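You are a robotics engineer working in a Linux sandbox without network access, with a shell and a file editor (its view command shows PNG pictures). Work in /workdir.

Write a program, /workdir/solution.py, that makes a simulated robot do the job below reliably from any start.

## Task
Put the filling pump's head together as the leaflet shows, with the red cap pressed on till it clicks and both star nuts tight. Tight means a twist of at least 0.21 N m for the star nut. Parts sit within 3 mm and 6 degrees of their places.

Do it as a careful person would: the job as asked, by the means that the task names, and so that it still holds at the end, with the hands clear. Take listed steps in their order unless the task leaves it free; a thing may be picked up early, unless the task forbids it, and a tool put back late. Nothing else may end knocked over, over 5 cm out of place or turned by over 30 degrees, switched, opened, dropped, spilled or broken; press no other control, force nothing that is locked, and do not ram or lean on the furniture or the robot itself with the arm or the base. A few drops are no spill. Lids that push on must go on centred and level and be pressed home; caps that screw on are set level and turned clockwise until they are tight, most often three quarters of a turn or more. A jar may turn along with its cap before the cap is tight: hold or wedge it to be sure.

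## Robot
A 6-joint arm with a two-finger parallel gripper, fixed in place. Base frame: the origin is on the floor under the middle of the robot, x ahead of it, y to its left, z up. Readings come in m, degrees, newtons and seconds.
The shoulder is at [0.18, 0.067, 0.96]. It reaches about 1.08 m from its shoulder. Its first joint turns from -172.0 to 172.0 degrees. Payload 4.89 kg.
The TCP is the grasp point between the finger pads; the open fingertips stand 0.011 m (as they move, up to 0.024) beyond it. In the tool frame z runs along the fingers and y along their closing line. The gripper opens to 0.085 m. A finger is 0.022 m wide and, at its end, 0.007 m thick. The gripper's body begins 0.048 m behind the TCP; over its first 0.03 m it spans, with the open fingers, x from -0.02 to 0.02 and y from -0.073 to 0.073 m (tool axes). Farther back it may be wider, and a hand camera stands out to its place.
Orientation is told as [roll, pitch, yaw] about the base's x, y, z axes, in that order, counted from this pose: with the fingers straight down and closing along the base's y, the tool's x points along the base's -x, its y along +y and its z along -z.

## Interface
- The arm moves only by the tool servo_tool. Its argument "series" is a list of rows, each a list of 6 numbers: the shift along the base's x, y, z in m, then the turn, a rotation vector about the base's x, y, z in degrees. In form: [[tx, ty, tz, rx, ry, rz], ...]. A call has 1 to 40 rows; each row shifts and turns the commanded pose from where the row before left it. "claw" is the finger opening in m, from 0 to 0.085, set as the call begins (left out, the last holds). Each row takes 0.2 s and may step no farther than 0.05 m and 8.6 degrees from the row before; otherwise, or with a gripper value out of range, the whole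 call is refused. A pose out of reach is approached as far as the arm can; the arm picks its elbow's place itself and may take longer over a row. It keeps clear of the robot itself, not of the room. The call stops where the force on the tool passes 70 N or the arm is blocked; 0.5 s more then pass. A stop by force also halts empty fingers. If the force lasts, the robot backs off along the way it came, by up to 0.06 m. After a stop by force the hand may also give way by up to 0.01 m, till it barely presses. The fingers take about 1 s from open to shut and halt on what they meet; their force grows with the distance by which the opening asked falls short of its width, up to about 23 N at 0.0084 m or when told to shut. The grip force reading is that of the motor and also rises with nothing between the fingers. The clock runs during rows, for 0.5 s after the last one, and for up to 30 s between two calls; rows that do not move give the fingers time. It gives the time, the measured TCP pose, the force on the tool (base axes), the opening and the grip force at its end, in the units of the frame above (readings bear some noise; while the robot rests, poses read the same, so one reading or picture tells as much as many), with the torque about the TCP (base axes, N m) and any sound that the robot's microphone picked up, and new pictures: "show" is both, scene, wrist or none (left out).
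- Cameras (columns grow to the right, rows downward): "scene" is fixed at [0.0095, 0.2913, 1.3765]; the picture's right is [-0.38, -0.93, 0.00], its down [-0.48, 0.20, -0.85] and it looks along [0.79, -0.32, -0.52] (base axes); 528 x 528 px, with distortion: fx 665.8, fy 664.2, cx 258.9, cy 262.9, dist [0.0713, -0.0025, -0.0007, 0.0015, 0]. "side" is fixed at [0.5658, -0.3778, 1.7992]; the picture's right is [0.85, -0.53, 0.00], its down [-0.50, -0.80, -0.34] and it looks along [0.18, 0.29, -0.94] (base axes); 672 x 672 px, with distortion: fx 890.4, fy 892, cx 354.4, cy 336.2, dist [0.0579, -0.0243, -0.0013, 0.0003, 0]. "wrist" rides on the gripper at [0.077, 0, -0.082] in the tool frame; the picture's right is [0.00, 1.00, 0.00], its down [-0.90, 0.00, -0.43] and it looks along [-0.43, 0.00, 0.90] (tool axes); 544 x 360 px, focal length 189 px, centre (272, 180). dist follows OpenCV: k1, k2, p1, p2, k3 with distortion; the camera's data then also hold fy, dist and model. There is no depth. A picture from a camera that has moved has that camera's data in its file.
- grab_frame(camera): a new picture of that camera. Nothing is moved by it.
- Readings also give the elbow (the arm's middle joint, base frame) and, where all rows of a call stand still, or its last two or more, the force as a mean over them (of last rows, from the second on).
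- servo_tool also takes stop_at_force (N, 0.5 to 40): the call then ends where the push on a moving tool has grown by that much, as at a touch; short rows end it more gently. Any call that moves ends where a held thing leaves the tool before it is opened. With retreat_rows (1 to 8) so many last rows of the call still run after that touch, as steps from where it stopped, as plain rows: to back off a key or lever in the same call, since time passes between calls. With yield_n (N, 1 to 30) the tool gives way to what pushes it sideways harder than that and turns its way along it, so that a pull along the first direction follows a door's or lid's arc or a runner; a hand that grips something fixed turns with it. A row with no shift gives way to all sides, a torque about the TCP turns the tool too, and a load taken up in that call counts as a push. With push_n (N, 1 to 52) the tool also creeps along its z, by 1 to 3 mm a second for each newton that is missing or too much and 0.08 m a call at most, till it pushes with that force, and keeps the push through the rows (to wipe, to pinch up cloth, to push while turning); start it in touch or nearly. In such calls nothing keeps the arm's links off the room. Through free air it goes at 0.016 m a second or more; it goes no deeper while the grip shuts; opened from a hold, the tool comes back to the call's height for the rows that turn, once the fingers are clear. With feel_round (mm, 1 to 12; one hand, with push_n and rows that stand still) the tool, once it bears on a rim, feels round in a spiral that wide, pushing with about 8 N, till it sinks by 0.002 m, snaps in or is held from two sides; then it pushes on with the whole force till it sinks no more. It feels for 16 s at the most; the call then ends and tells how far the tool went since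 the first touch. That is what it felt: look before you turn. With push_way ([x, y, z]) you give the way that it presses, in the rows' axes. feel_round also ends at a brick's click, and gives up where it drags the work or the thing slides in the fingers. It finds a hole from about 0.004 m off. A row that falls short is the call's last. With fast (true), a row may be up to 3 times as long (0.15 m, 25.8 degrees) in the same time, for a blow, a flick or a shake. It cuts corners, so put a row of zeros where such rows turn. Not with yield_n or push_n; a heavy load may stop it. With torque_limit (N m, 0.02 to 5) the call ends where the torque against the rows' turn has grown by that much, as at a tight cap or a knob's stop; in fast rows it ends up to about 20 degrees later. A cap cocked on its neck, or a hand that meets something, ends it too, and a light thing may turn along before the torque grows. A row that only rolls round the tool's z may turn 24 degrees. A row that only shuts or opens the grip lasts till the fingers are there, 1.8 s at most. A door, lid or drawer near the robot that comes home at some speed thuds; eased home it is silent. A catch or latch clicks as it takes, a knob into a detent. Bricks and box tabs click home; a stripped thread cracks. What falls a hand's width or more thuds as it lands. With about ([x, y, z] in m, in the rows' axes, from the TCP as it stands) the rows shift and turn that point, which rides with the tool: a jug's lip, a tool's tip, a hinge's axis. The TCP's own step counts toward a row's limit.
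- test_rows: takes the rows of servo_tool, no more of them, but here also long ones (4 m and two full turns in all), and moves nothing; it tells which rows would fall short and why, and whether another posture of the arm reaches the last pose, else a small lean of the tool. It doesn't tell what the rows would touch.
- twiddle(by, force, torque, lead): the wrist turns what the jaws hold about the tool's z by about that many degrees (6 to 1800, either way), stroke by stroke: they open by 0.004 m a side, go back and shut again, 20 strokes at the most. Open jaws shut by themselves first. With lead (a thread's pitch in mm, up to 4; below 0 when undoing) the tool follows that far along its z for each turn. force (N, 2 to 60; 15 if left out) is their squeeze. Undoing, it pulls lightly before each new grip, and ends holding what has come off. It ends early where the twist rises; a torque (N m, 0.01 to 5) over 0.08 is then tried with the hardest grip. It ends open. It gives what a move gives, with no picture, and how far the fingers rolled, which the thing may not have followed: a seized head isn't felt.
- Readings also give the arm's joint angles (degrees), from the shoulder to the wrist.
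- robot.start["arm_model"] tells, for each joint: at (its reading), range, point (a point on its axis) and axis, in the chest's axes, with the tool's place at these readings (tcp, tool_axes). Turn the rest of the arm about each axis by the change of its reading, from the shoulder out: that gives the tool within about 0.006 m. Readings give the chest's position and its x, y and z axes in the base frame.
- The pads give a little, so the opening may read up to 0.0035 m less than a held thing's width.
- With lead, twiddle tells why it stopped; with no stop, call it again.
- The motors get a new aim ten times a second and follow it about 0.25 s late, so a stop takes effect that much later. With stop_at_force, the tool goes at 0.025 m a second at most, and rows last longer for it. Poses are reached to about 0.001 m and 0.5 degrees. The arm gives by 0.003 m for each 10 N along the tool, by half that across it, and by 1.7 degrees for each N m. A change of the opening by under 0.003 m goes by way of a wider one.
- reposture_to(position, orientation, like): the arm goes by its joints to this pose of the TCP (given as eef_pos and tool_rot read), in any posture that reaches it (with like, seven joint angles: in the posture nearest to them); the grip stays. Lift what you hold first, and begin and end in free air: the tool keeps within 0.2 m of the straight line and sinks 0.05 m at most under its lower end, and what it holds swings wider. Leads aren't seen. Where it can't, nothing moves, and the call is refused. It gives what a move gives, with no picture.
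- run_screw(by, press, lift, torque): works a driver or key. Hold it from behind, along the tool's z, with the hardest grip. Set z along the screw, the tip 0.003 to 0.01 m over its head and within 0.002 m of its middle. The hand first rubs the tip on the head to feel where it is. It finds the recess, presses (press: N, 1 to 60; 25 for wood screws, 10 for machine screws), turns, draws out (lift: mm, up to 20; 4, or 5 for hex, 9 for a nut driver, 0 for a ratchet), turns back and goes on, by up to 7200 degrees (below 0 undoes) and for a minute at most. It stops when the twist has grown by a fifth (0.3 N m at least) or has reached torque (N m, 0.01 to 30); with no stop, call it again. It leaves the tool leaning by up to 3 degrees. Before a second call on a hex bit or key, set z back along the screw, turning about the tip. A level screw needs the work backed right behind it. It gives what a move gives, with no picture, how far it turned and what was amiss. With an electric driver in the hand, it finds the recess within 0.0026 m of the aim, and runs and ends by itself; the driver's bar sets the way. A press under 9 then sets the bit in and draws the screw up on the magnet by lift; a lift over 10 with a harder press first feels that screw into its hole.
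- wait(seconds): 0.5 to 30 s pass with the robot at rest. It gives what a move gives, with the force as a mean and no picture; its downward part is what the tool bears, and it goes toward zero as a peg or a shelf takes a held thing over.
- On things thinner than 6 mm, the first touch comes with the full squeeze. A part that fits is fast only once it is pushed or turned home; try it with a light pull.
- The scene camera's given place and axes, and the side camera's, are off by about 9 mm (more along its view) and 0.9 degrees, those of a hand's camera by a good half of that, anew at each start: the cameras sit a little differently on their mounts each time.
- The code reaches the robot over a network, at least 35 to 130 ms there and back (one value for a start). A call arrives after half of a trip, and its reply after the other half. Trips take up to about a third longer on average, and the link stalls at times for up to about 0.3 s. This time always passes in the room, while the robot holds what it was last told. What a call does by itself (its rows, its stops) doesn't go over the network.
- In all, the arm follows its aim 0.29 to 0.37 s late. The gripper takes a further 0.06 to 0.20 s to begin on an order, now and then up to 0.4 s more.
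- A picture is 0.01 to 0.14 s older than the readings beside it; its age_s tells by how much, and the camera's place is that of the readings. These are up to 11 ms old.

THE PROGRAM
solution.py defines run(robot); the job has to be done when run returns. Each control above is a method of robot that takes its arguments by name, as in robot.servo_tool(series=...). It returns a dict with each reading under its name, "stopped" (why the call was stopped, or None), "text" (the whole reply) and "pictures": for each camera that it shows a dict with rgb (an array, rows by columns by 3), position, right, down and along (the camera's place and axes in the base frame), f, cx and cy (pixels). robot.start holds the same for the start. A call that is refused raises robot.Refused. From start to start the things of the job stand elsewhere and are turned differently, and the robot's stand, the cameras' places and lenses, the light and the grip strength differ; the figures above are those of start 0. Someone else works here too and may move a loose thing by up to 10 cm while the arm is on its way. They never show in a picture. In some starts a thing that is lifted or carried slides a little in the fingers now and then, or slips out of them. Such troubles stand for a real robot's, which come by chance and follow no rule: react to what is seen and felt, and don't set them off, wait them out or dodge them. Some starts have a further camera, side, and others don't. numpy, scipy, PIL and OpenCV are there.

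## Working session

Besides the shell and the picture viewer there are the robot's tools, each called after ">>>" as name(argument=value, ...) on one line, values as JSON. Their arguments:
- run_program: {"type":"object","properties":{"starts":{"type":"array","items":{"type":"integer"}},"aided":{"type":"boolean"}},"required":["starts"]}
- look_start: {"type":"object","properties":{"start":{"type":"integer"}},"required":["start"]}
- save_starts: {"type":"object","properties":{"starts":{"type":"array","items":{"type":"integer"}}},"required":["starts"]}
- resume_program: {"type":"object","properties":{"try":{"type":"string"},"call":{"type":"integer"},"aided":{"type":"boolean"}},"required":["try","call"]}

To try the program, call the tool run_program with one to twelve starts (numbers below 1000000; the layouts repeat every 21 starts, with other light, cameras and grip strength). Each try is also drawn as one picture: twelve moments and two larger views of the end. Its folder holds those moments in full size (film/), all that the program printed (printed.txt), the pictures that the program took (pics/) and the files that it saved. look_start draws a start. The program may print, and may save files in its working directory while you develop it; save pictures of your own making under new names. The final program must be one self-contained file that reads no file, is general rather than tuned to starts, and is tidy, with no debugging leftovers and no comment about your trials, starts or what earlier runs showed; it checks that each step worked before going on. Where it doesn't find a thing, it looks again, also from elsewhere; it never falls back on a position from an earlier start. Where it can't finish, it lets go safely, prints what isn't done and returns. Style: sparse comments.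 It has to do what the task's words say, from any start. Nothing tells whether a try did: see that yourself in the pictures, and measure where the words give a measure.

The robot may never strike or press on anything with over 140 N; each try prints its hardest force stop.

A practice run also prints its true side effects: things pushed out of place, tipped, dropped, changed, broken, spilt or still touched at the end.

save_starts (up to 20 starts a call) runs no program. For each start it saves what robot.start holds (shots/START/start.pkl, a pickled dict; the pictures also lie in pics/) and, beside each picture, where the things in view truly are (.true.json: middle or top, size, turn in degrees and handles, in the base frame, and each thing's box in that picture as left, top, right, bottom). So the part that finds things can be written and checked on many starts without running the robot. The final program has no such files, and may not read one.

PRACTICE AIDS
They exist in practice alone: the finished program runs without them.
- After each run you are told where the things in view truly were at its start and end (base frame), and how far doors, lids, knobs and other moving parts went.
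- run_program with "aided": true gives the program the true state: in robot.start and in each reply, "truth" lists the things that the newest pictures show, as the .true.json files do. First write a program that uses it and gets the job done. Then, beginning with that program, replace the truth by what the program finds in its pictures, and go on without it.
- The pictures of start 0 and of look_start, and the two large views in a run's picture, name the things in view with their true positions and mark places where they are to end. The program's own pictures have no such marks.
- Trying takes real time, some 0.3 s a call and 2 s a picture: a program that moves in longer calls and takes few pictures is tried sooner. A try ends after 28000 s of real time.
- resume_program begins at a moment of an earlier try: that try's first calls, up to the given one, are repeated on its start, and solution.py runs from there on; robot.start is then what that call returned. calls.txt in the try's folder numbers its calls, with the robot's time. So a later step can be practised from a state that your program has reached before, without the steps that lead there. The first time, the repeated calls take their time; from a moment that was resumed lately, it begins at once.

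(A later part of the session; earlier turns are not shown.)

```bash
cd /workdir && sed -n 420,650p src/5_job.py
```

```text
            for pitch in (0, -10, 10, -20, 20):
                for down in (0, 4 * MM, 8 * MM, -4 * MM):
                    trial = Thing(part.kind, shifted(expected, down * axes[:, 2]))
                    nudge(trial, np.r_[0, 0, 0, np.radians(pitch) * axes[:, 1]], trial.middle)
                    score, shift = Sight(view, trial).best_shift(12)
                    trial.T = shifted(trial.T, view.level_step(trial.middle, shift))
                    trials.append((score, trial))
            trials = [fit([view], t, spread=[3 * MM, MM, 3 * MM, 0.005, 0.1, 0.05], axes=axes)
                      for _, t in sorted(trials, key=lambda trial: -trial[0])[:4]]
            best = max(trials, key=lambda t: t.score)
            part.T, part.score = best.T, best.score
            trace('  SLID', (part.T - expected)[:3, 3] @ axes * 1000, turn_between(expected, part.T) @ axes, round(part.score, 2))  #DBG
            if part.score < 0.45:
                part.T = expected
                raise Setback(f'the {part.kind.name} does not sit in the fingers as it should')
        self.in_hand = inv(arm.T) @ part.T

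    def height_over(self, place):
        self.still_held()
        return self.held.T[2, 3] - place[2, 3]

    def lower(self, seat, place, force=7):
        """Lowers the part, slowly where it may meet something; returns how high over its seat it stays."""
        height, rows = self.height_over(place), []
        marks = [seat.entry, seat.catch or 0.0, THREAD_END * MM + self.bench.level - place[2, 3], 0.0]
        marks += [THREAD * MM] * (seat.kind is NUT)
        while height > -3 * MM and len(rows) < 40:
            step = 1.2 * MM if any(-2.5 * MM < height - h < 4.5 * MM for h in marks) else 4 * MM
            rows.append([0, 0, -step, 0, 0, 0])
            height -= step
        self.arm.servo(rows, stop_at_force=force)
        trace('  lower %.1f' % (self.height_over(place) * 1000), 'off', (self.held.T - place)[:2, 3] * 1000, self.arm.force, bool(self.arm.reply['stopped']), self.arm.reply.get('heard'))  #DBG
        return self.height_over(place)

    def feel(self, place, radius):
        self.arm.servo([STILL] * 3, push_n=8, feel_round=radius)
        trace('  feel %.1f' % (self.height_over(place) * 1000), 'off', (self.held.T - place)[:2, 3] * 1000, self.arm.force, self.arm.reply['t'], self.arm.reply['stopped'], [l for l in self.arm.reply['text'].split('\n') if 'felt' in l or 'feel' in l])  #DBG
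        return self.height_over(place)

    def slide_on(self, seat, place, enough=2 * MM):
        """Slides the part down its peg, feeling round or turning it a little where it does not go."""
        arm, turns = self.arm, [2.5, -2.5, 5, -5, 7.5, -7.5]
        arm.settle(shifted(place, (seat.entry + HOVER) * UP) @ inv(self.in_hand), 5 * MM)
        arm.settle(shifted(place, (seat.entry + 2.5 * MM) * UP) @ inv(self.in_hand))
        height, stuck = self.lower(seat, place), 0
        while height > enough:
            before = height
            if stuck and seat.catch and abs(height - seat.catch) < 4 * MM and turns:
                pivot, T = apply(self.held.T, seat.pivot), shifted(self.held.T, 2.5 * MM * UP)
                turn = pose(pivot, turns.pop(0) + wrap(heading(place) - heading(T))) @ pose(-pivot)
                arm.settle(turn @ T @ inv(self.in_hand))
                height = self.lower(seat, place)
            elif stuck < 2:
                height = self.feel(place, 2.5 + 2 * stuck)
            else:
                arm.rise(seat.entry - height + 0.01)
                raise Setback(f'{seat.name} does not go down its peg')
            stuck = stuck + 1 if height > before - 2 * MM else 0

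    def press_home(self):
        """Presses the held cap on until it clicks."""
        arm = self.arm
        for force in (12, 18):
            if 'snap' not in arm.heard:
                arm.servo([[0, 0, -0.7 * MM, 0, 0, 0]] * 16, stop_at_force=force)
                trace('  press', force, arm.force, arm.reply['stopped'], arm.heard.split())  #DBG

    def press_with_fingertips(self, place):
        arm = self.arm
        T = tool_pose(place[:3, 3] + (CAP.height + tip_reach(0) + 8 * MM) * UP, arm.azimuth(place[:3, 3]))
        self.eyes.go(shifted(T, 0.03 * UP), 0.0)
        arm.move(T, step=0.006, stop_at_force=8)
        arm.settle(T)
        arm.servo([[0, 0, -0.8 * MM, 0, 0, 0]] * 30, stop_at_force=30)
        proud = arm.at[2] - T[2, 3] + 8 * MM
        trace('  fingertips', proud * 1000, arm.heard.split())  #DBG
        arm.rise(0.05, claw=0.04)
        if 'snap' not in arm.heard and proud > 0.8 * MM:
            raise Trouble('the red cap does not click')

    def lying_in_place(self):
        """A seat of the present step on which a loose part has come to lie by itself, and that part."""
        kind = self.todo[0].kind
        for seat, part in product(self.todo, self.bench.loose):
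            if seat.kind is kind and part.kind is kind:
                off = inv(self.bench.place_of(seat)) @ part.T
                height = {CAP: 4.5 * MM, NUT: (THREAD + 3) * MM}.get(kind, 2.5 * MM)
                turn = 0 if kind in (NUT, CAP, ROLLER) else wrap(heading(off), kind.symmetry)
                if norm(off[:2, 3]) < 3 * MM and off[2, 3] < height and lean(off) < 7 and abs(turn) < 5:
                    return seat, part
        return None

    def install(self):
        """Takes the next part, by way of free spots if its pose calls for that, and seats it."""
        eyes, seat = self.eyes, self.todo[0]
        if self.head_in_doubt:
            eyes.find_head()
        for _ in range(10):
            eyes.account_for(seat.kind)
            in_place = self.lying_in_place()
            if in_place:
                return self.finish_in_place(*in_place)
            plan = self.choose(seat)
            if self.take(plan):
                if plan.spot is None:
                    return self.put_on(seat, pose(yaw=plan.turn))
                self.set_down(plan.spot)
        raise Trouble(f'the {seat.kind.name} could not be taken')

    def put_on(self, seat, turn):
        arm, bench, eyes = self.arm, self.bench, self.eyes
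        above = shifted(bench.place_of(seat) @ turn, (seat.entry + HOVER) * UP)
        if seat.kind is GUARD:
            # Right over the head, the guard would hide it.
            above = shifted(above, 0.06 * above[:3, 1] * np.sign(above[:3, 1] @ (arm.shoulder - above[:3, 3])))
        self.carry(above)
        view = eyes.look()
        self.measure_hold(view)
        self.head_in_doubt = not eyes.follow_head([view], [self.held]) and not self.head_in_doubt
        if self.head_in_doubt:
            raise Setback('the drive is not where it was')
        place, arm.heard = bench.place_of(seat) @ turn, ''
        self.slide_on(seat, place, {CAP: 3.5 * MM, NUT: (THREAD + 2) * MM}.get(seat.kind, 2 * MM))
        if seat.kind is CAP:
            self.press_home()
        if seat.kind is NUT:
            self.screw_down(seat, place, THREAD * MM)
        arm.ease()
        wide = self.width + 14 * MM
        part = self.let_go(wide * (bench.clearance(arm.T, wide) > 3 * MM),
                           max(0.04, bench.level + STUD_TOP * MM + 0.04 - arm.at[2]))
        if seat.kind is CAP and 'snap' not in arm.heard:
            self.press_with_fingertips(place)
        self.inspect(seat, part, place)

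    def finish_in_place(self, seat, part):
        arm, place = self.arm, self.bench.place_of(seat)
        trace('  IN PLACE', seat.name, (part.T - place)[:3, 3] * 1000)  #DBG
        self.bench.loose.remove(part)
        if seat.kind is CAP:
            self.press_with_fingertips(place)
        if seat.kind is NUT:
            yaw = arm.azimuth(part.middle)
            T = pose(place[:3, 3], yaw + wrap(heading(part.T) - yaw, NUT.symmetry)) @ NUT_HOLD
            self.eyes.go(shifted(T, 0.04 * UP), NUT_WIDTH + 14 * MM)
            self.held, self.width = part, NUT_WIDTH
            self.screw_down(seat, place, 0.0, max(0.0, part.T[2, 3] - place[2, 3]))
            self.let_go(lift=0.04)
        part.T = pose(place[:3, 3], heading(part.T))
        self.bench.seated.append(part)
        self.todo.remove(seat)

    def centre_on_nut(self, place, height):
        """Puts the open fingers level around the nut, with room left for the wrist to roll."""
        arm = self.arm
        turn = 60 * np.ceil(max(0, arm.roll(arm.T) - 60) / 60)
        T = pose(place[:3, 3] + height * UP, heading(arm.T) + turn) @ NUT_HOLD
        if turn or norm(T[:3, 3] - arm.at) > 0.01:
            arm.move(T, step=0.006, stop_at_force=8)
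        arm.settle(T, 0.5 * MM)

    def screw_down(self, seat, place, travel, height=None):
        """Runs the nut down its thread, by `travel` at least, and tightens it."""
        arm, gone = self.arm, 0.0
        if height is not None:
            self.centre_on_nut(place, height)
        for _ in range(8):
            reply = arm.note(arm.robot.twiddle(by=720, lead=PITCH, torque=0.3))
            gone += PITCH * MM * abs(reply['fingers rolled']) / 360
            trace('  twiddle', (arm.at - place[:3, 3]) * 1000, [reply.get(k) for k in ('t', 'stopped', 'fingers rolled', 'strokes', 'heard')])  #DBG
            if 'nothing' in (reply['stopped'] or ''):
                self.eyes.lose(self.let_go(), place[:3, 3])
                raise Setback(f'{seat.name} fell off its stud')
            self.centre_on_nut(place, max(0.0, (height or travel) - gone))
            if reply['stopped'] and self.tighten() >= 0.26 and gone > travel - 2 * MM:
                return
        self.let_go()
        raise Trouble(f'{seat.name} does not get tight')

    def tighten(self):
        """Turns the nut on slowly with the hardest grip; returns the twist that it bore."""
        arm, twists, openings = self.arm, [0.0, 0.0], []
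        arm.grip(0)
        for _ in range(32):
            arm.servo([[0, 0, 0, 0, 0, -2.5], STILL])
            twists.append(arm.torque[2])
            openings.append(arm.opening)
            riding_over = min(openings) < NUT_WIDTH + MM and arm.opening > min(openings) + 1.2 * MM
            if np.median(twists[-3:]) > 0.36 or riding_over:
                break
        twist = max(np.median(twists[i:i + 3]) for i in range(len(twists) - 2))
        trace('  tighten', twist, np.array(twists[2:]), np.array(openings) * 1000, arm.heard.split())  #DBG
        arm.grip(NUT_WIDTH + 14 * MM)
        return twist

    def inspect(self, seat, part, place):
        """Checks that the part sits where it belongs, and takes note of how the head stands now."""
        arm, bench, eyes = self.arm, self.bench, self.eyes
        views = [eyes.look()]
        if seat.kind is ROTOR:
            eyes.go(tool_pose(arm.at, heading(arm.T) + 80 * np.sign(arm.roll(arm.T))))
            views.append(eyes.look())
        part.T = place
        if seat.kind is NUT:
            part.T = pose(place[:3, 3], heading(search(views[0], NUT, place, bench.things, 2 * MM).T))
        bench.seated.append(part)
        self.head_in_doubt = not eyes.follow_head(views)
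        fit(views, part, bench.things, level_spread(MM, 0.1))
        if seat.kind is ROLLER:
            fit(views, bench.seated[0], bench.things, level_spread(0.4 * MM, 0.05), riders=bench.seated[1:])
        off = inv(bench.place_of(seat)) @ part.T
        trace('  inspect', off[:3, 3] * 1000, round(wrap(heading(off), seat.kind.symmetry or 1), 1), round(part.score, 2), error(part))  #DBG
        eyes.refresh(views[0])
        if part.score < 0.45 or norm(off[:2, 3]) > 2.5 * MM:
            bench.seated.remove(part)
            eyes.lose(part, part.middle)
            raise Setback(f'{seat.name} does not show in its place')
        self.todo.remove(seat)


def run(robot):
    robot = spy(robot)  #DBG
    job = Job(robot)
    try:
        job.run()
    except (Trouble, robot.Refused, ValueError) as trouble:
        job.withdraw()
        print(f'Stopped, as {trouble}. Not done:', ', '.join(seat.name for seat in job.todo))
    dump(job)  #DBG
```

```bash
cd /workdir && cat src/2_vision.py
```

```text
# ---------------------------------------------------------------- pictures

def rigid(twist):
    T = np.eye(4)
    T[:3, :3] = Rotation.from_rotvec(twist[3:6]).as_matrix()
    T[:3, 3] = twist[:3]
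    return T


class Lens:
    """How the hand camera differs from its data: shift, turn, focal length and centre."""
    SPREAD = np.r_[[4 * MM] * 3, [0.008] * 3, 0.3, 0.5, 0.5]

    def __init__(self):
        self.error = np.zeros(9)
        self.mount = np.eye(4)

    def adjust(self, step):
        self.error = self.error + step
        self.mount = rigid(self.error)


class View:
    def __init__(self, picture, lens=None, tool=None, opening=0.085):
        self.lens, self.tool, self.opening = lens or Lens(), tool, opening
        self.rgb = np.ascontiguousarray(picture['rgb'], np.uint8)
        self.colour = self.rgb.astype(np.float32) / 255
        self.size = np.array(self.rgb.shape[1::-1])
        self.given, axes = pose(picture['position']), np.c_[picture['right'], picture['down'], picture['along']]
        self.given[:3, :3] = Rotation.from_matrix(axes).as_matrix()
        self.given_f, self.given_centre = picture['f'], np.array([picture['cx'], picture['cy']]) - 0.5
        self.mask_fingers()

    @property
    def T(self):
        return self.given @ self.lens.mount

    @property
    def eye(self):
        return self.T[:3, 3]

    @property
    def f(self):
        return self.given_f + self.lens.error[6]

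    @property
    def centre(self):
        return self.given_centre + self.lens.error[7:9]

    def local(self, points):
        T = self.T
        return (np.asarray(points) - T[:3, 3]) @ T[:3, :3]

    def project(self, points):
        q = self.local(points)
        return self.centre + self.f * q[..., :2] / np.maximum(q[..., 2:], 1e-3)

    def on_level(self, pixels, z):
        flat = (np.asarray(pixels, float) - self.centre) / self.f
        ray = np.concatenate([flat, np.ones_like(flat[..., :1])], -1) @ self.T[:3, :3].T
        return self.eye + ray * (z - self.eye[2]) / np.minimum(ray[..., 2:], -1e-3)

    def level_step(self, point, shift):
        """The level step that moves a point by so many pixels."""
        return self.on_level(self.project(point) + shift, point[2]) - point

    def mask_fingers(self):
        self.blocked = np.ones(self.rgb.shape[:2], np.uint8)
        self.blocked[3:-3, 3:-3] = 0
        if self.tool is not None:
            for low, high in finger_boxes(self.opening) + BODY_BOXES[:1]:
                cv2.fillConvexPoly(self.blocked, self.outline(apply(self.tool, box_skin(low, high, 1.0))), 1)
            self.blocked = cv2.dilate(self.blocked, np.ones((3, 3), np.uint8))

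    def shows(self, points):
        i = np.clip(self.project(points), 0, self.size - 1).round().astype(int)
        return self.blocked[i[..., 1], i[..., 0]] == 0

    def sample(self, pixels, image=None):
        pixels = np.clip(pixels, -10, 2000).astype(np.float32)
        image = self.colour if image is None else image
        return cv2.remap(image, pixels[..., 0], pixels[..., 1], cv2.INTER_CUBIC, borderMode=cv2.BORDER_REPLICATE)

    def mask(self, kind):
        """The pixels that have the look of this kind of part."""
        hue, saturation, value = cv2.split(cv2.cvtColor(self.rgb, cv2.COLOR_RGB2HSV_FULL).astype(np.float32))
        if kind.hue:
            low, high = kind.hue
            fits = abs(wrap(hue * 360 / 256 - (low + high) / 2)) <= (high - low) / 2
            fits &= (saturation > (122 if low < 90 else 100)) & (value > 45)
        else:
            around = np.where(self.blocked, np.median(value[self.blocked == 0]), value) if kind is ROTOR else value
            around = cv2.medianBlur(around.astype(np.uint8), 131 if kind is ROTOR else 31)
            fits = (value < 0.6 * around if kind is ROTOR else value > 1.09 * around + 2) & (saturation < 90)
        return cv2.morphologyEx((fits & (self.blocked == 0)).astype(np.uint8), cv2.MORPH_CLOSE, np.ones((3, 3)))

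    def outline(self, points):
        return cv2.convexHull(np.clip(self.project(points), -5000, 5000).round().astype(np.int32))

    def unexplained(self, kind, known):
        """The mask without the known things that could be taken for such a part."""
        explained = np.zeros_like(self.blocked)
        for thing in known:
            if thing.kind is LEAFLET:
                sheet = apply(thing.T, box_skin((-.21, -.153, 0), (.21, .153, 0), 1))
                cv2.fillConvexPoly(explained, self.outline(sheet), 1)
            elif thing.kind is DRIVE and kind is ROTOR:
                body = apply(thing.T, box_skin((-.085, -.06, 0), (.085, .06, .06), 1))
                cv2.fillConvexPoly(explained, self.outline(body), 1)
                cv2.fillConvexPoly(explained, self.outline(body[body[:, 2] > body[:, 2].mean()]), 0)
            elif thing.kind is kind and self.local(thing.middle)[2] > kind.radius:
                cv2.fillConvexPoly(explained, self.outline(thing.corners), 1)
        return self.mask(kind) * (1 - cv2.dilate(explained, np.ones((5, 5))))

    def spots(self, kind, known=()):
        """The pixels of each patch that has the look of this kind of part, largest first."""
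        count, labels, stats, _ = cv2.connectedComponentsWithStats(self.unexplained(kind, known))
        spots = []
        for i in 1 + np.argsort(-stats[1:, 4]):
            x, y, width, height, area = stats[i]
            if area >= 10:
                spots.append(np.argwhere(labels[y:y + height, x:x + width] == i)[:, ::-1] + (x, y))
        return spots


class Sight:
    """A thing's edges as one view should show them."""

    def __init__(self, view, thing, others=()):
        self.view, self.thing = view, thing
        eye = apply(inv(thing.T), view.eye)
        rows, traits = [], []
        for prism in thing.kind.prisms:
            found = prism.visible_edges(eye)
            for solid in thing.kind.solids:
                if solid is not prism:
                    found = found[~solid.hides(found[:, :3], eye, 0.0)]
            rows.append(found)
            traits.append(np.tile([*prism.signal, prism.weight, prism.either], (len(found), 1)))
        rows = np.vstack(rows)
        points = apply(thing.T, rows[:, :3])
        seen = view.shows(points)
        ray = view.eye - thing.middle
        for other in others:
            nearest = thing.middle + ray * np.clip((other.middle - thing.middle) @ ray / (ray @ ray), 0, 1)
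            if other is not thing and norm(nearest - other.middle) < other.kind.radius + thing.kind.radius:
                back = inv(other.T)
                for solid in other.kind.solids:
                    seen &= ~solid.hides(apply(back, points), apply(back, view.eye), 0.3 * MM)
        self.share = seen.mean() if len(seen) else 0.0
        self.points, traits = rows[seen, :3], np.vstack(traits)[seen]
        self.signal, self.weight, self.either = traits[:, :3], traits[:, 3], traits[:, 4] > 0
        self.pixels = view.project(points[seen])
        along, out = (view.project(apply(thing.T, self.points + 1e-4 * way)) - self.pixels
                      for way in (rows[seen, 3:6], rows[seen, 6:]))
        self.normals = unit(np.c_[along[:, 1], -along[:, 0]])
        self.normals *= np.where((self.normals * out).sum(1) < 0, -1, 1)[:, None]
        self.found, self.strength = self.pixels, np.zeros(len(self.pixels))

    def measure(self, reach):
        """Finds each edge within `reach` pixels along its normal."""
        if len(self.pixels):
            steps = np.arange(-round(reach * 4) - 3, round(reach * 4) + 4) / 4
            profile = self.view.sample(self.pixels[:, None] + self.normals[:, None] * steps[:, None])
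            fall = ((profile[:, :-6] - profile[:, 6:]) * self.signal[:, None]).sum(2)
            fall = np.where(self.either[:, None], abs(fall), fall) / (profile.mean((1, 2))[:, None] + 0.15)
            steps, rows = steps[3:-3], np.arange(len(fall))
            best = (fall * np.exp(-0.5 * (steps / reach) ** 2)).argmax(1)
            for _ in range(2):
                best = np.clip(best, 1, len(steps) - 2)
                a, b, c = (fall[rows, best + i] for i in (-1, 0, 1))
                peak, best = best, best + np.where(b >= np.maximum(a, c), 0, np.where(c > a, 1, -1))
            offset = steps[peak] + 0.25 * np.clip((a - c) / (2 * (a - 2 * b + c) - 1e-9), -1, 1)
            self.found = self.pixels + self.normals * offset[:, None]
            self.strength = np.clip((b - 0.015) / 0.09, 0, 1) * (best == peak)
        return self

    def residuals(self):
        return ((self.view.project(apply(self.thing.T, self.points)) - self.found) * self.normals).sum(1)

    def jacobians(self, pivot):
        """Residuals against a shift and turn of the thing (base axes), and against the lens error."""
        points = apply(self.thing.T, self.points)
        q = self.view.local(points)
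        radial = (self.normals * q[:, :2]).sum(1) / q[:, 2]
        g = np.c_[self.normals, -radial] * (self.view.f / q[:, 2:])
        world = g @ self.view.T[:3, :3].T
        return np.c_[world, np.cross(points - pivot, world)], np.c_[-g, np.cross(g, q), radial, self.normals]

    def trust(self, residuals, scale):
        return self.weight * self.strength / (1 + (residuals / scale) ** 2)

    def support(self):
        return (self.weight * self.strength * np.exp(-(self.residuals() / 0.8) ** 2)).sum()

    def best_shift(self, reach):
        """The pixel shift at which the edges match best, and how well they do."""
        if len(self.pixels) < 8:
            return 0.0, np.zeros(2)
        keep = np.arange(0, len(self.pixels), 1 + len(self.pixels) // 160)
        low = np.floor(self.pixels.min(0)).astype(int) - reach - 3
        width, height = np.ceil(self.pixels.max(0)).astype(int) + reach + 4 - low
        patch = cv2.getRectSubPix(self.view.rgb, (int(width), int(height)),
                                  (low[0] + (width - 1) / 2, low[1] + (height - 1) / 2)).astype(np.float32) / 255
        patch = cv2.GaussianBlur(patch, (0, 0), 0.7)
        level = cv2.blur(patch.mean(2), (5, 5))[..., None] + 0.15
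        down, right = (g / level for g in np.gradient(patch, axis=(0, 1)))
        total = np.zeros((2 * reach + 1, 2 * reach + 1))
        for i in keep:
            x, y = (self.pixels[i] - low).round().astype(int)
            window = np.s_[y - reach:y + reach + 1, x - reach:x + reach + 1]
            fall = -(right[window] * self.normals[i, 0] + down[window] * self.normals[i, 1]) @ self.signal[i]
            total += self.weight[i] * np.clip((abs(fall) if self.either[i] else fall) / 0.08, -0.3, 1)
        y, x = np.unravel_index(total.argmax(), total.shape)
        return total.max() / self.weight[keep].sum(), np.array([x, y]) - reach


# ---------------------------------------------------------------- fitting

EDGE_NOISE = 0.6


def level_spread(shift=0.02, turn=1.0):
    return np.r_[shift, shift, 0.02 * MM, 1e-4, 1e-4, turn]


def nudge(thing, step, pivot):
    thing.T = pose(pivot) @ rigid(step) @ pose(-pivot) @ thing.T


def rate(views, thing, others=()):
    """The share of the thing's edges that the views bear out."""
    sights = [s.measure(1.5) for s in (Sight(v, thing, others) for v in views) if s.share > 0.25]
    return sum(s.support() for s in sights) / max(sum(s.weight.sum() for s in sights), 10)


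def fit(views, thing, others=(), spread=level_spread(), axes=np.eye(3), reaches=(3, 2, 1.5), riders=()):
    """Moves the thing, and its riders with it, onto their edges.

    `spread` is how far its middle may shift along and turn about `axes`.
    """
    frame = np.kron(np.eye(2), axes)
    prior = frame @ np.diag(np.asarray(spread) ** -2.0) @ frame.T
    moved, group = np.zeros(6), [thing, *riders]
    for reach in reaches:
        sights = [Sight(v, t, others).measure(reach) for v in views for t in group]
        for _ in range(4):
            H, b, pivot = prior.copy(), prior @ moved, thing.middle
            for s in sights:
                r, J = s.residuals(), s.jacobians(pivot)[0]
                w = s.trust(r, 0.25 * reach) / EDGE_NOISE ** 2
                H += J.T @ (J * w[:, None])
                b += J.T @ (w * r)
            step = -np.linalg.solve(H, b)
            for t in group:
                nudge(t, step, pivot)
            moved += step
    thing.score = rate(views, thing, others)
    return thing


def turned(T, kind, angle):
    """The pose turned about the vertical through the thing's middle."""
    middle = apply(T, kind.middle)
    return pose(middle, angle) @ pose(-middle) @ T


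def search(view, kind, T, others=(), radius=8 * MM, angles=None):
    """The best match of a thing near a pose, shifted level and turned about the vertical."""
    if angles is None:
        count = int(np.ceil(kind.symmetry / min(12, 0.25 / kind.radius)))
        angles = np.arange(count) * kind.symmetry / count if count else [0.0]
    middle = apply(T, kind.middle)
    reach = int(np.clip(radius * view.f / norm(view.eye - middle), 3, 30))
    trials = []
    for angle in angles:
        thing = Thing(kind, turned(T, kind, angle))
        score, shift = Sight(view, thing, others).best_shift(reach)
        thing.T = shifted(thing.T, view.level_step(middle, shift))
        trials.append((score, thing))
    trials.sort(key=lambda trial: -trial[0])
    return max((fit([view], thing, others) for _, thing in trials[:2]), key=lambda thing: thing.score)


def calibrate(views, things, lens):
    """Adjusts the lens, the things' places and the bench's height together; returns the rise of the bench."""
    rise = 0.0
    for reach in (0, 3, 2, 1.5, 1.5):
        sights = []
        for view in views:
            for i, thing in enumerate(things):
                if norm(view.eye - thing.middle) > 0.36 or Sight(view, thing, things).share < 0.5:
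                    continue
                others = [t for t in things if t is not thing]
                seen = thing if reach else search(view, thing.kind, thing.T, others, 14 * MM, [0.0])
                sight = Sight(view, seen, others).measure(reach or 2)
                sight.thing = thing
                if reach or seen.score > 0.4:
                    sights.append((i, sight))
        for scale in ([0.25 * reach] * 3 if reach else [8, 4, 2, 1, 0.5]):
            size = 10 + 3 * len(things)
            H = np.diag(np.r_[Lens.SPREAD, 0.02, [0.02, 0.02, 0.5] * len(things)] ** -2.0)
            b = H @ np.r_[lens.error, np.zeros(size - 9)]
            for i, sight in sights:
                r, (own, camera) = sight.residuals(), sight.jacobians(sight.thing.middle)
                J, w = np.c_[camera, own[:, [2, 0, 1, 5]]], sight.trust(r, scale) / EDGE_NOISE ** 2
                index = np.r_[0:10, 10 + 3 * i:13 + 3 * i]
                H[np.ix_(index, index)] += J.T @ (J * w[:, None])
                b[index] += J.T @ (w * r)
            step = -np.linalg.solve(H, b)
            lens.adjust(step[:9])
            rise += step[9]
            for thing, (x, y, turn) in zip(things, step[10:].reshape(-1, 3)):
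                nudge(thing, np.array([x, y, step[9], 0, 0, turn]), thing.middle)
        for view in views:
            view.mask_fingers()
    return rise


# ---------------------------------------------------------------- finding things

def scan(views, kind, stance, signals, cell, count=6):
    """Likely places of a large thing: where every signal falls across its first outline."""
    prism = kind.prisms[0]
    every = slice(None, None, len(prism.mid) // 44)
    rim = np.c_[prism.mid[every], np.full(len(prism.mid[every]), prism.z1)]
    out = np.c_[prism.normal[every], np.zeros(len(rim))] * 1.7 * cell
    pairs = np.stack([apply(stance, rim - out), apply(stance, rim + out)], 1)
    levels = np.round(pairs[..., 2].mean(1), 2)
    pad, n = int(np.ceil((norm(pairs[..., :2]).max()) / cell)) + 1, int(0.9 / cell)
    origin = np.mean([v.eye[:2] for v in views], axis=0) - cell * n / 2
    grid = origin + cell * np.stack(np.meshgrid(*[np.arange(-pad, n + pad)] * 2), -1)
    yaws = np.arange(0, kind.symmetry, np.degrees(1.5 * cell / prism.radius))
    total = np.zeros((len(yaws), n, n), np.float32)
    for view in views:
        images = [np.where(view.blocked, np.nan, cv2.GaussianBlur(np.log(view.colour + 0.15) @ signal, (0, 0), 1.0))
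                  for signal in signals]
        for level in np.unique(levels):
            z = pairs[levels == level, :, 2].mean()
            pixels = view.project(np.dstack([grid, np.full(grid.shape[:2], z)]))
            flat = np.array([view.sample(pixels, image.astype(np.float32)) for image in images]) / 0.08
            for sums, yaw in zip(total, yaws):
                for ends in pad + np.round(apply(pose(yaw=yaw), pairs[levels == level])[..., :2] / cell).astype(int):
                    inside, outside = (flat[:, y:y + n, x:x + n] for x, y in ends)
                    sums += np.clip(cv2.patchNaNs((inside - outside).min(0)), -0.3, 1)
    best, which, places = total.max(0), total.argmax(0), []
    for _ in range(count):
        y, x = np.unravel_index(best.argmax(), best.shape)
        places.append(pose([*(origin + cell * np.array([x, y])), 0], yaws[which[y, x]]) @ stance)
        cv2.circle(best, (int(x), int(y)), int(0.02 / cell), -1, -1)
    return places


def find_large(views, kind, stance, signals, cell, others=()):
    found = []
    for T in scan(views, kind, stance, signals, cell):
        view = max(views, key=lambda v: Sight(v, Thing(kind, T), others).share)
        found.append(fit(views, search(view, kind, T, others, 4 * cell, (-3, 0, 3)), others, reaches=(5, 3, 2, 1.5)))
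    return max(found, key=lambda thing: thing.score)


def hidden(view, point, things):
    return any(solid.hides(apply(inv(t.T), point[None]), apply(inv(t.T), view.eye), 0.0)[0]
               for t in things for solid in t.kind.solids)


def spot_size(view, spot, kind, at):
    return np.ptp(spot, axis=0).max() * view.local(at)[2] / view.f / (2 * kind.radius)


def find_upright(views, kind, level, known):
    """Parts of this kind that stand on the bench and are not known yet, best first."""
    found = []
    for view in views:
        for spot in view.spots(kind):
            at = view.on_level((spot.min(0) + spot.max(0)) / 2, level + kind.middle[2])
            if not 0.35 < spot_size(view, spot, kind, at) < 1.9 or norm(at - view.eye) > 0.62:
                continue
            taken = any(norm(t.middle - at) < kind.radius for t in found + list(known) if t.kind is kind)
            if taken or hidden(view, at, known):
                continue
            thing = search(view, kind, pose(at - kind.middle), known, 0.004 + 0.2 * kind.radius)
            if thing.score > 0.35 and fit(views, thing, known).score > 0.35:
                found.append(thing)
    return sorted(found, key=lambda thing: -thing.score)


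def suspects(view, kind, level, known):
    """Where patches of the part's look would lie if they rested on what is behind them."""
    places = []
    for spot in view.spots(kind, known):
        ray = np.linspace(*(view.on_level(spot.mean(0), level + z) for z in (0.16, kind.middle[2])), 70)
        touching = np.min([t.distance(ray) for t in known if t.kind is not LEAFLET], axis=0) < 0
        at = ray[max(0, touching.argmax() - 3)] if touching.any() else ray[-1]
        if 0.3 < spot_size(view, spot, kind, at) < 2 and norm(at - view.eye) < 0.62:
            places.append(at)
    return places


@lru_cache(None)
def attitudes(kind):
    """Turns that cover all the ways in which a part may lie."""
    spins = np.linspace(0, kind.symmetry, max(1, int(np.ceil(kind.symmetry / 22.5))), endpoint=False)
    return [pose(yaw=yaw, pitch=tip) @ pose(yaw=spin)
            for tip in np.arange(0, 91 if kind.flips else 181, 22.5) for spin in spins
            for yaw in np.linspace(0, 360, max(1, round(16 * np.sin(np.radians(tip)))), endpoint=False)]


class Silhouettes:
    """Matches a part's main body with the patches of its look near a place."""

    def __init__(self, views, kind, near, level, known):
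        masks = [view.unexplained(kind, known) for view in views]
        ray = np.linspace(*(views[0].on_level(views[0].project(near), level + z) for z in (0.16, 0.004)), 60)
        aside = np.linspace(-1, 1, 9) * (0.004 + 0.5 * kind.radius)
        grid = ray[:, None] + [(x, y, 0) for x in aside for y in aside]
        votes = -40 * norm(grid - near) ** 2
        for view, mask in zip(views, masks):
            blur = 0.45 * kind.radius * view.f / norm(near - view.eye)
            votes += view.sample(view.project(grid), cv2.GaussianBlur(mask.astype(np.float32), (0, 0), blur))
        self.centre, self.windows = grid.reshape(-1, 3)[votes.argmax()], []
        for view, mask in zip(views, masks):
            zoom = 16 / (kind.radius * view.f / norm(self.centre - view.eye))
            warp = np.c_[zoom * np.eye(2), 40 - zoom * view.project(self.centre)]
            gain = cv2.blur(mask.astype(np.float32) - 0.35 * (1 - 0.7 * view.blocked), (int(1 / zoom) + 1,) * 2)
            self.windows.append((view, warp, cv2.warpAffine(gain, warp, (80, 80), borderValue=-0.1)))
        body = kind.prisms[0]
        rim = body.outline[::2] - body.centre
        self.shell = np.vstack([np.c_[rim, np.full(len(rim), z * (body.z1 - body.z0))] for z in (-0.5, 0.5)])
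        self.offset, self.kind = pose(-np.r_[body.centre, (body.z0 + body.z1) / 2]), kind

    def overlap(self, T):
        total, points = 0.0, apply(T, self.shell)
        for view, warp, gain in self.windows:
            pixels = np.clip(view.project(points) @ warp[:, :2] + warp[:, 2], -200, 300)
            outline = cv2.convexHull((16 * pixels).astype(np.int32))
            total += (gain * cv2.fillConvexPoly(np.zeros_like(gain), outline, 1, shift=4)).sum()
        return total

    def candidates(self, count, rounds):
        """Things in the poses that cover the patches best, each bettered by random steps."""
        chance, found, scale = np.random.default_rng(0), [], np.repeat([0.7 * self.kind.radius, 1], 3)
        for T in sorted((shifted(T, self.centre) for T in attitudes(self.kind)), key=self.overlap)[-count:]:
            best = self.overlap(T)
            for size in np.geomspace(0.2, 0.04, rounds):
                step = chance.normal(size=6) * size * scale * (chance.random(6) < 0.5)
                trial = shifted(T @ rigid(step * [0, 0, 0, 1, 1, 1]), step[:3])
                best, T = max((best, T), (self.overlap(trial), trial), key=lambda pair: pair[0])
            found.append(Thing(self.kind, T @ self.offset))
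        return found


def align(views, thing, known):
    """Shifts a thing to where its edges match best in all views; returns the weight of the evidence."""
    pull, stiffness, evidence = np.zeros(3), 0.02 * np.eye(3), 0.0
    for view in views:
        sight, line = Sight(view, thing, known), view.eye - thing.middle
        score, shift = sight.best_shift(int(np.clip((0.003 + 0.1 * thing.kind.radius) * view.f / norm(line), 3, 20)))
        across = max(score, 0) * sight.share * (np.eye(3) - np.outer(unit(line), unit(line)))
        pull += across @ view.level_step(thing.middle, shift)
        stiffness += across
        evidence += (score - 0.2) * sight.weight.sum()
    thing.T = shifted(thing.T, np.linalg.solve(stiffness, pull))
    return evidence


def find_tumbled(views, kind, near, level, known):
    """A part in any pose, close to the first view's line of sight through `near`."""
    def best_of(things, count):
        things = sorted(things, key=lambda thing: align(views, thing, known))[-count:]
        return [fit(views, t, known, [0.01] * 3 + [0.2] * 3, reaches=(5, 3, 2, 1.5)) for t in things]

    def evidence(thing):
        return judge(views, thing, level, known)

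    shape, several = Silhouettes(views, kind, near, level, known), len(views) > 1
    best = max(best_of(shape.candidates(*((40, 60) if several else (12, 30))), 10 if several else 3), key=evidence)
    if several:
        centre = (best.T @ inv(shape.offset))[:3, 3]
        square = [shifted(T, centre) for T in attitudes(kind) if abs(T[2, :3]).max() > 0.99]
        best = max(best, *best_of([Thing(kind, T @ shape.offset) for T in square], 5), key=evidence)
        body = best.T @ inv(shape.offset)
        spins = np.linspace(0, kind.symmetry, 8 if 0 < kind.symmetry < 180 else 1, endpoint=False)
        for flip in (0, 180):
            twins = [Thing(kind, body @ pose(yaw=spin, roll=flip) @ shape.offset) for spin in spins]
            best = max(best, *best_of(twins, 2), key=evidence)
    return come_to_rest(views, best, level, known)


def judge(views, thing, level, known):
    """Scores a pose by its edges and by whether it rests on something; returns the weight of the evidence."""
    sights = [Sight(view, thing, known).measure(1.5) for view in views]
    edges = max(sum(s.weight.sum() for s in sights), 10)
    thing.score = sum(s.support() for s in sights) / edges * np.sqrt(np.mean([s.share for s in sights]))
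    if len(views) > 1:
        gap = min(thing.corners[:, 2].min() - level, *(t.distance(thing.corners).min() for t in known))
        afloat = min(gap, *(thing.distance(t.corners).min() for t in known))
        thing.score -= 20 * max(0, -gap - 2 * MM, afloat - 2 * MM)
    return (thing.score - 0.35) * edges


def come_to_rest(views, thing, level, known):
    """Stands a fitted part exactly on the bench if that suits the views as well."""
    kind, foot = thing.kind, np.r_[thing.middle[:2], level]
    thing.T = kind.tidy(thing.T)
    if thing.corners[:, 2].min() < level + 3 * MM:
        thing.T = kind.resting(thing.T, foot)
        if lean(thing.T) < 9:
            flat = fit(views, Thing(kind, kind.resting(pose(yaw=heading(thing.T)), foot)), known)
            judge(views, flat, level, known)
            if flat.score > thing.score - 0.04 or lean(thing.T) < 2:
                return flat
    return thing


def find_guard(views, level):
    """The guard, on a bench whose height is only guessed: its size in the picture tells how far off it is."""
    found = []
    for view in views:
        for spot in view.spots(GUARD)[:12]:
            corners = view.on_level(cv2.convexHull(spot)[:, 0], level)[:, :2].astype(np.float32)
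            middle, sides, angle = cv2.minAreaRect(corners)
            if 1.9 < max(sides) / (min(sides) + 1e-9) < 2.9 and 0.08 < max(sides) < 0.26:
                top = view.eye + (np.r_[middle, level] - view.eye) * 0.146 / max(sides)
                T = pose(top - GUARD.height * UP, angle + 90 * (sides[1] > sides[0]))
                guard = fit([view], Thing(GUARD, T), spread=[0.02, 0.02, 0.02, 1e-4, 1e-4, 1])
                nearby = search(max(views, key=lambda v: (v is not view) * Sight(v, guard).share), GUARD, guard.T,
                                radius=0.015, angles=[0])
                guard.score = (guard.score + nearby.score) / 2
                found.append(guard)
    return max(found, key=lambda thing: thing.score, default=None)
```

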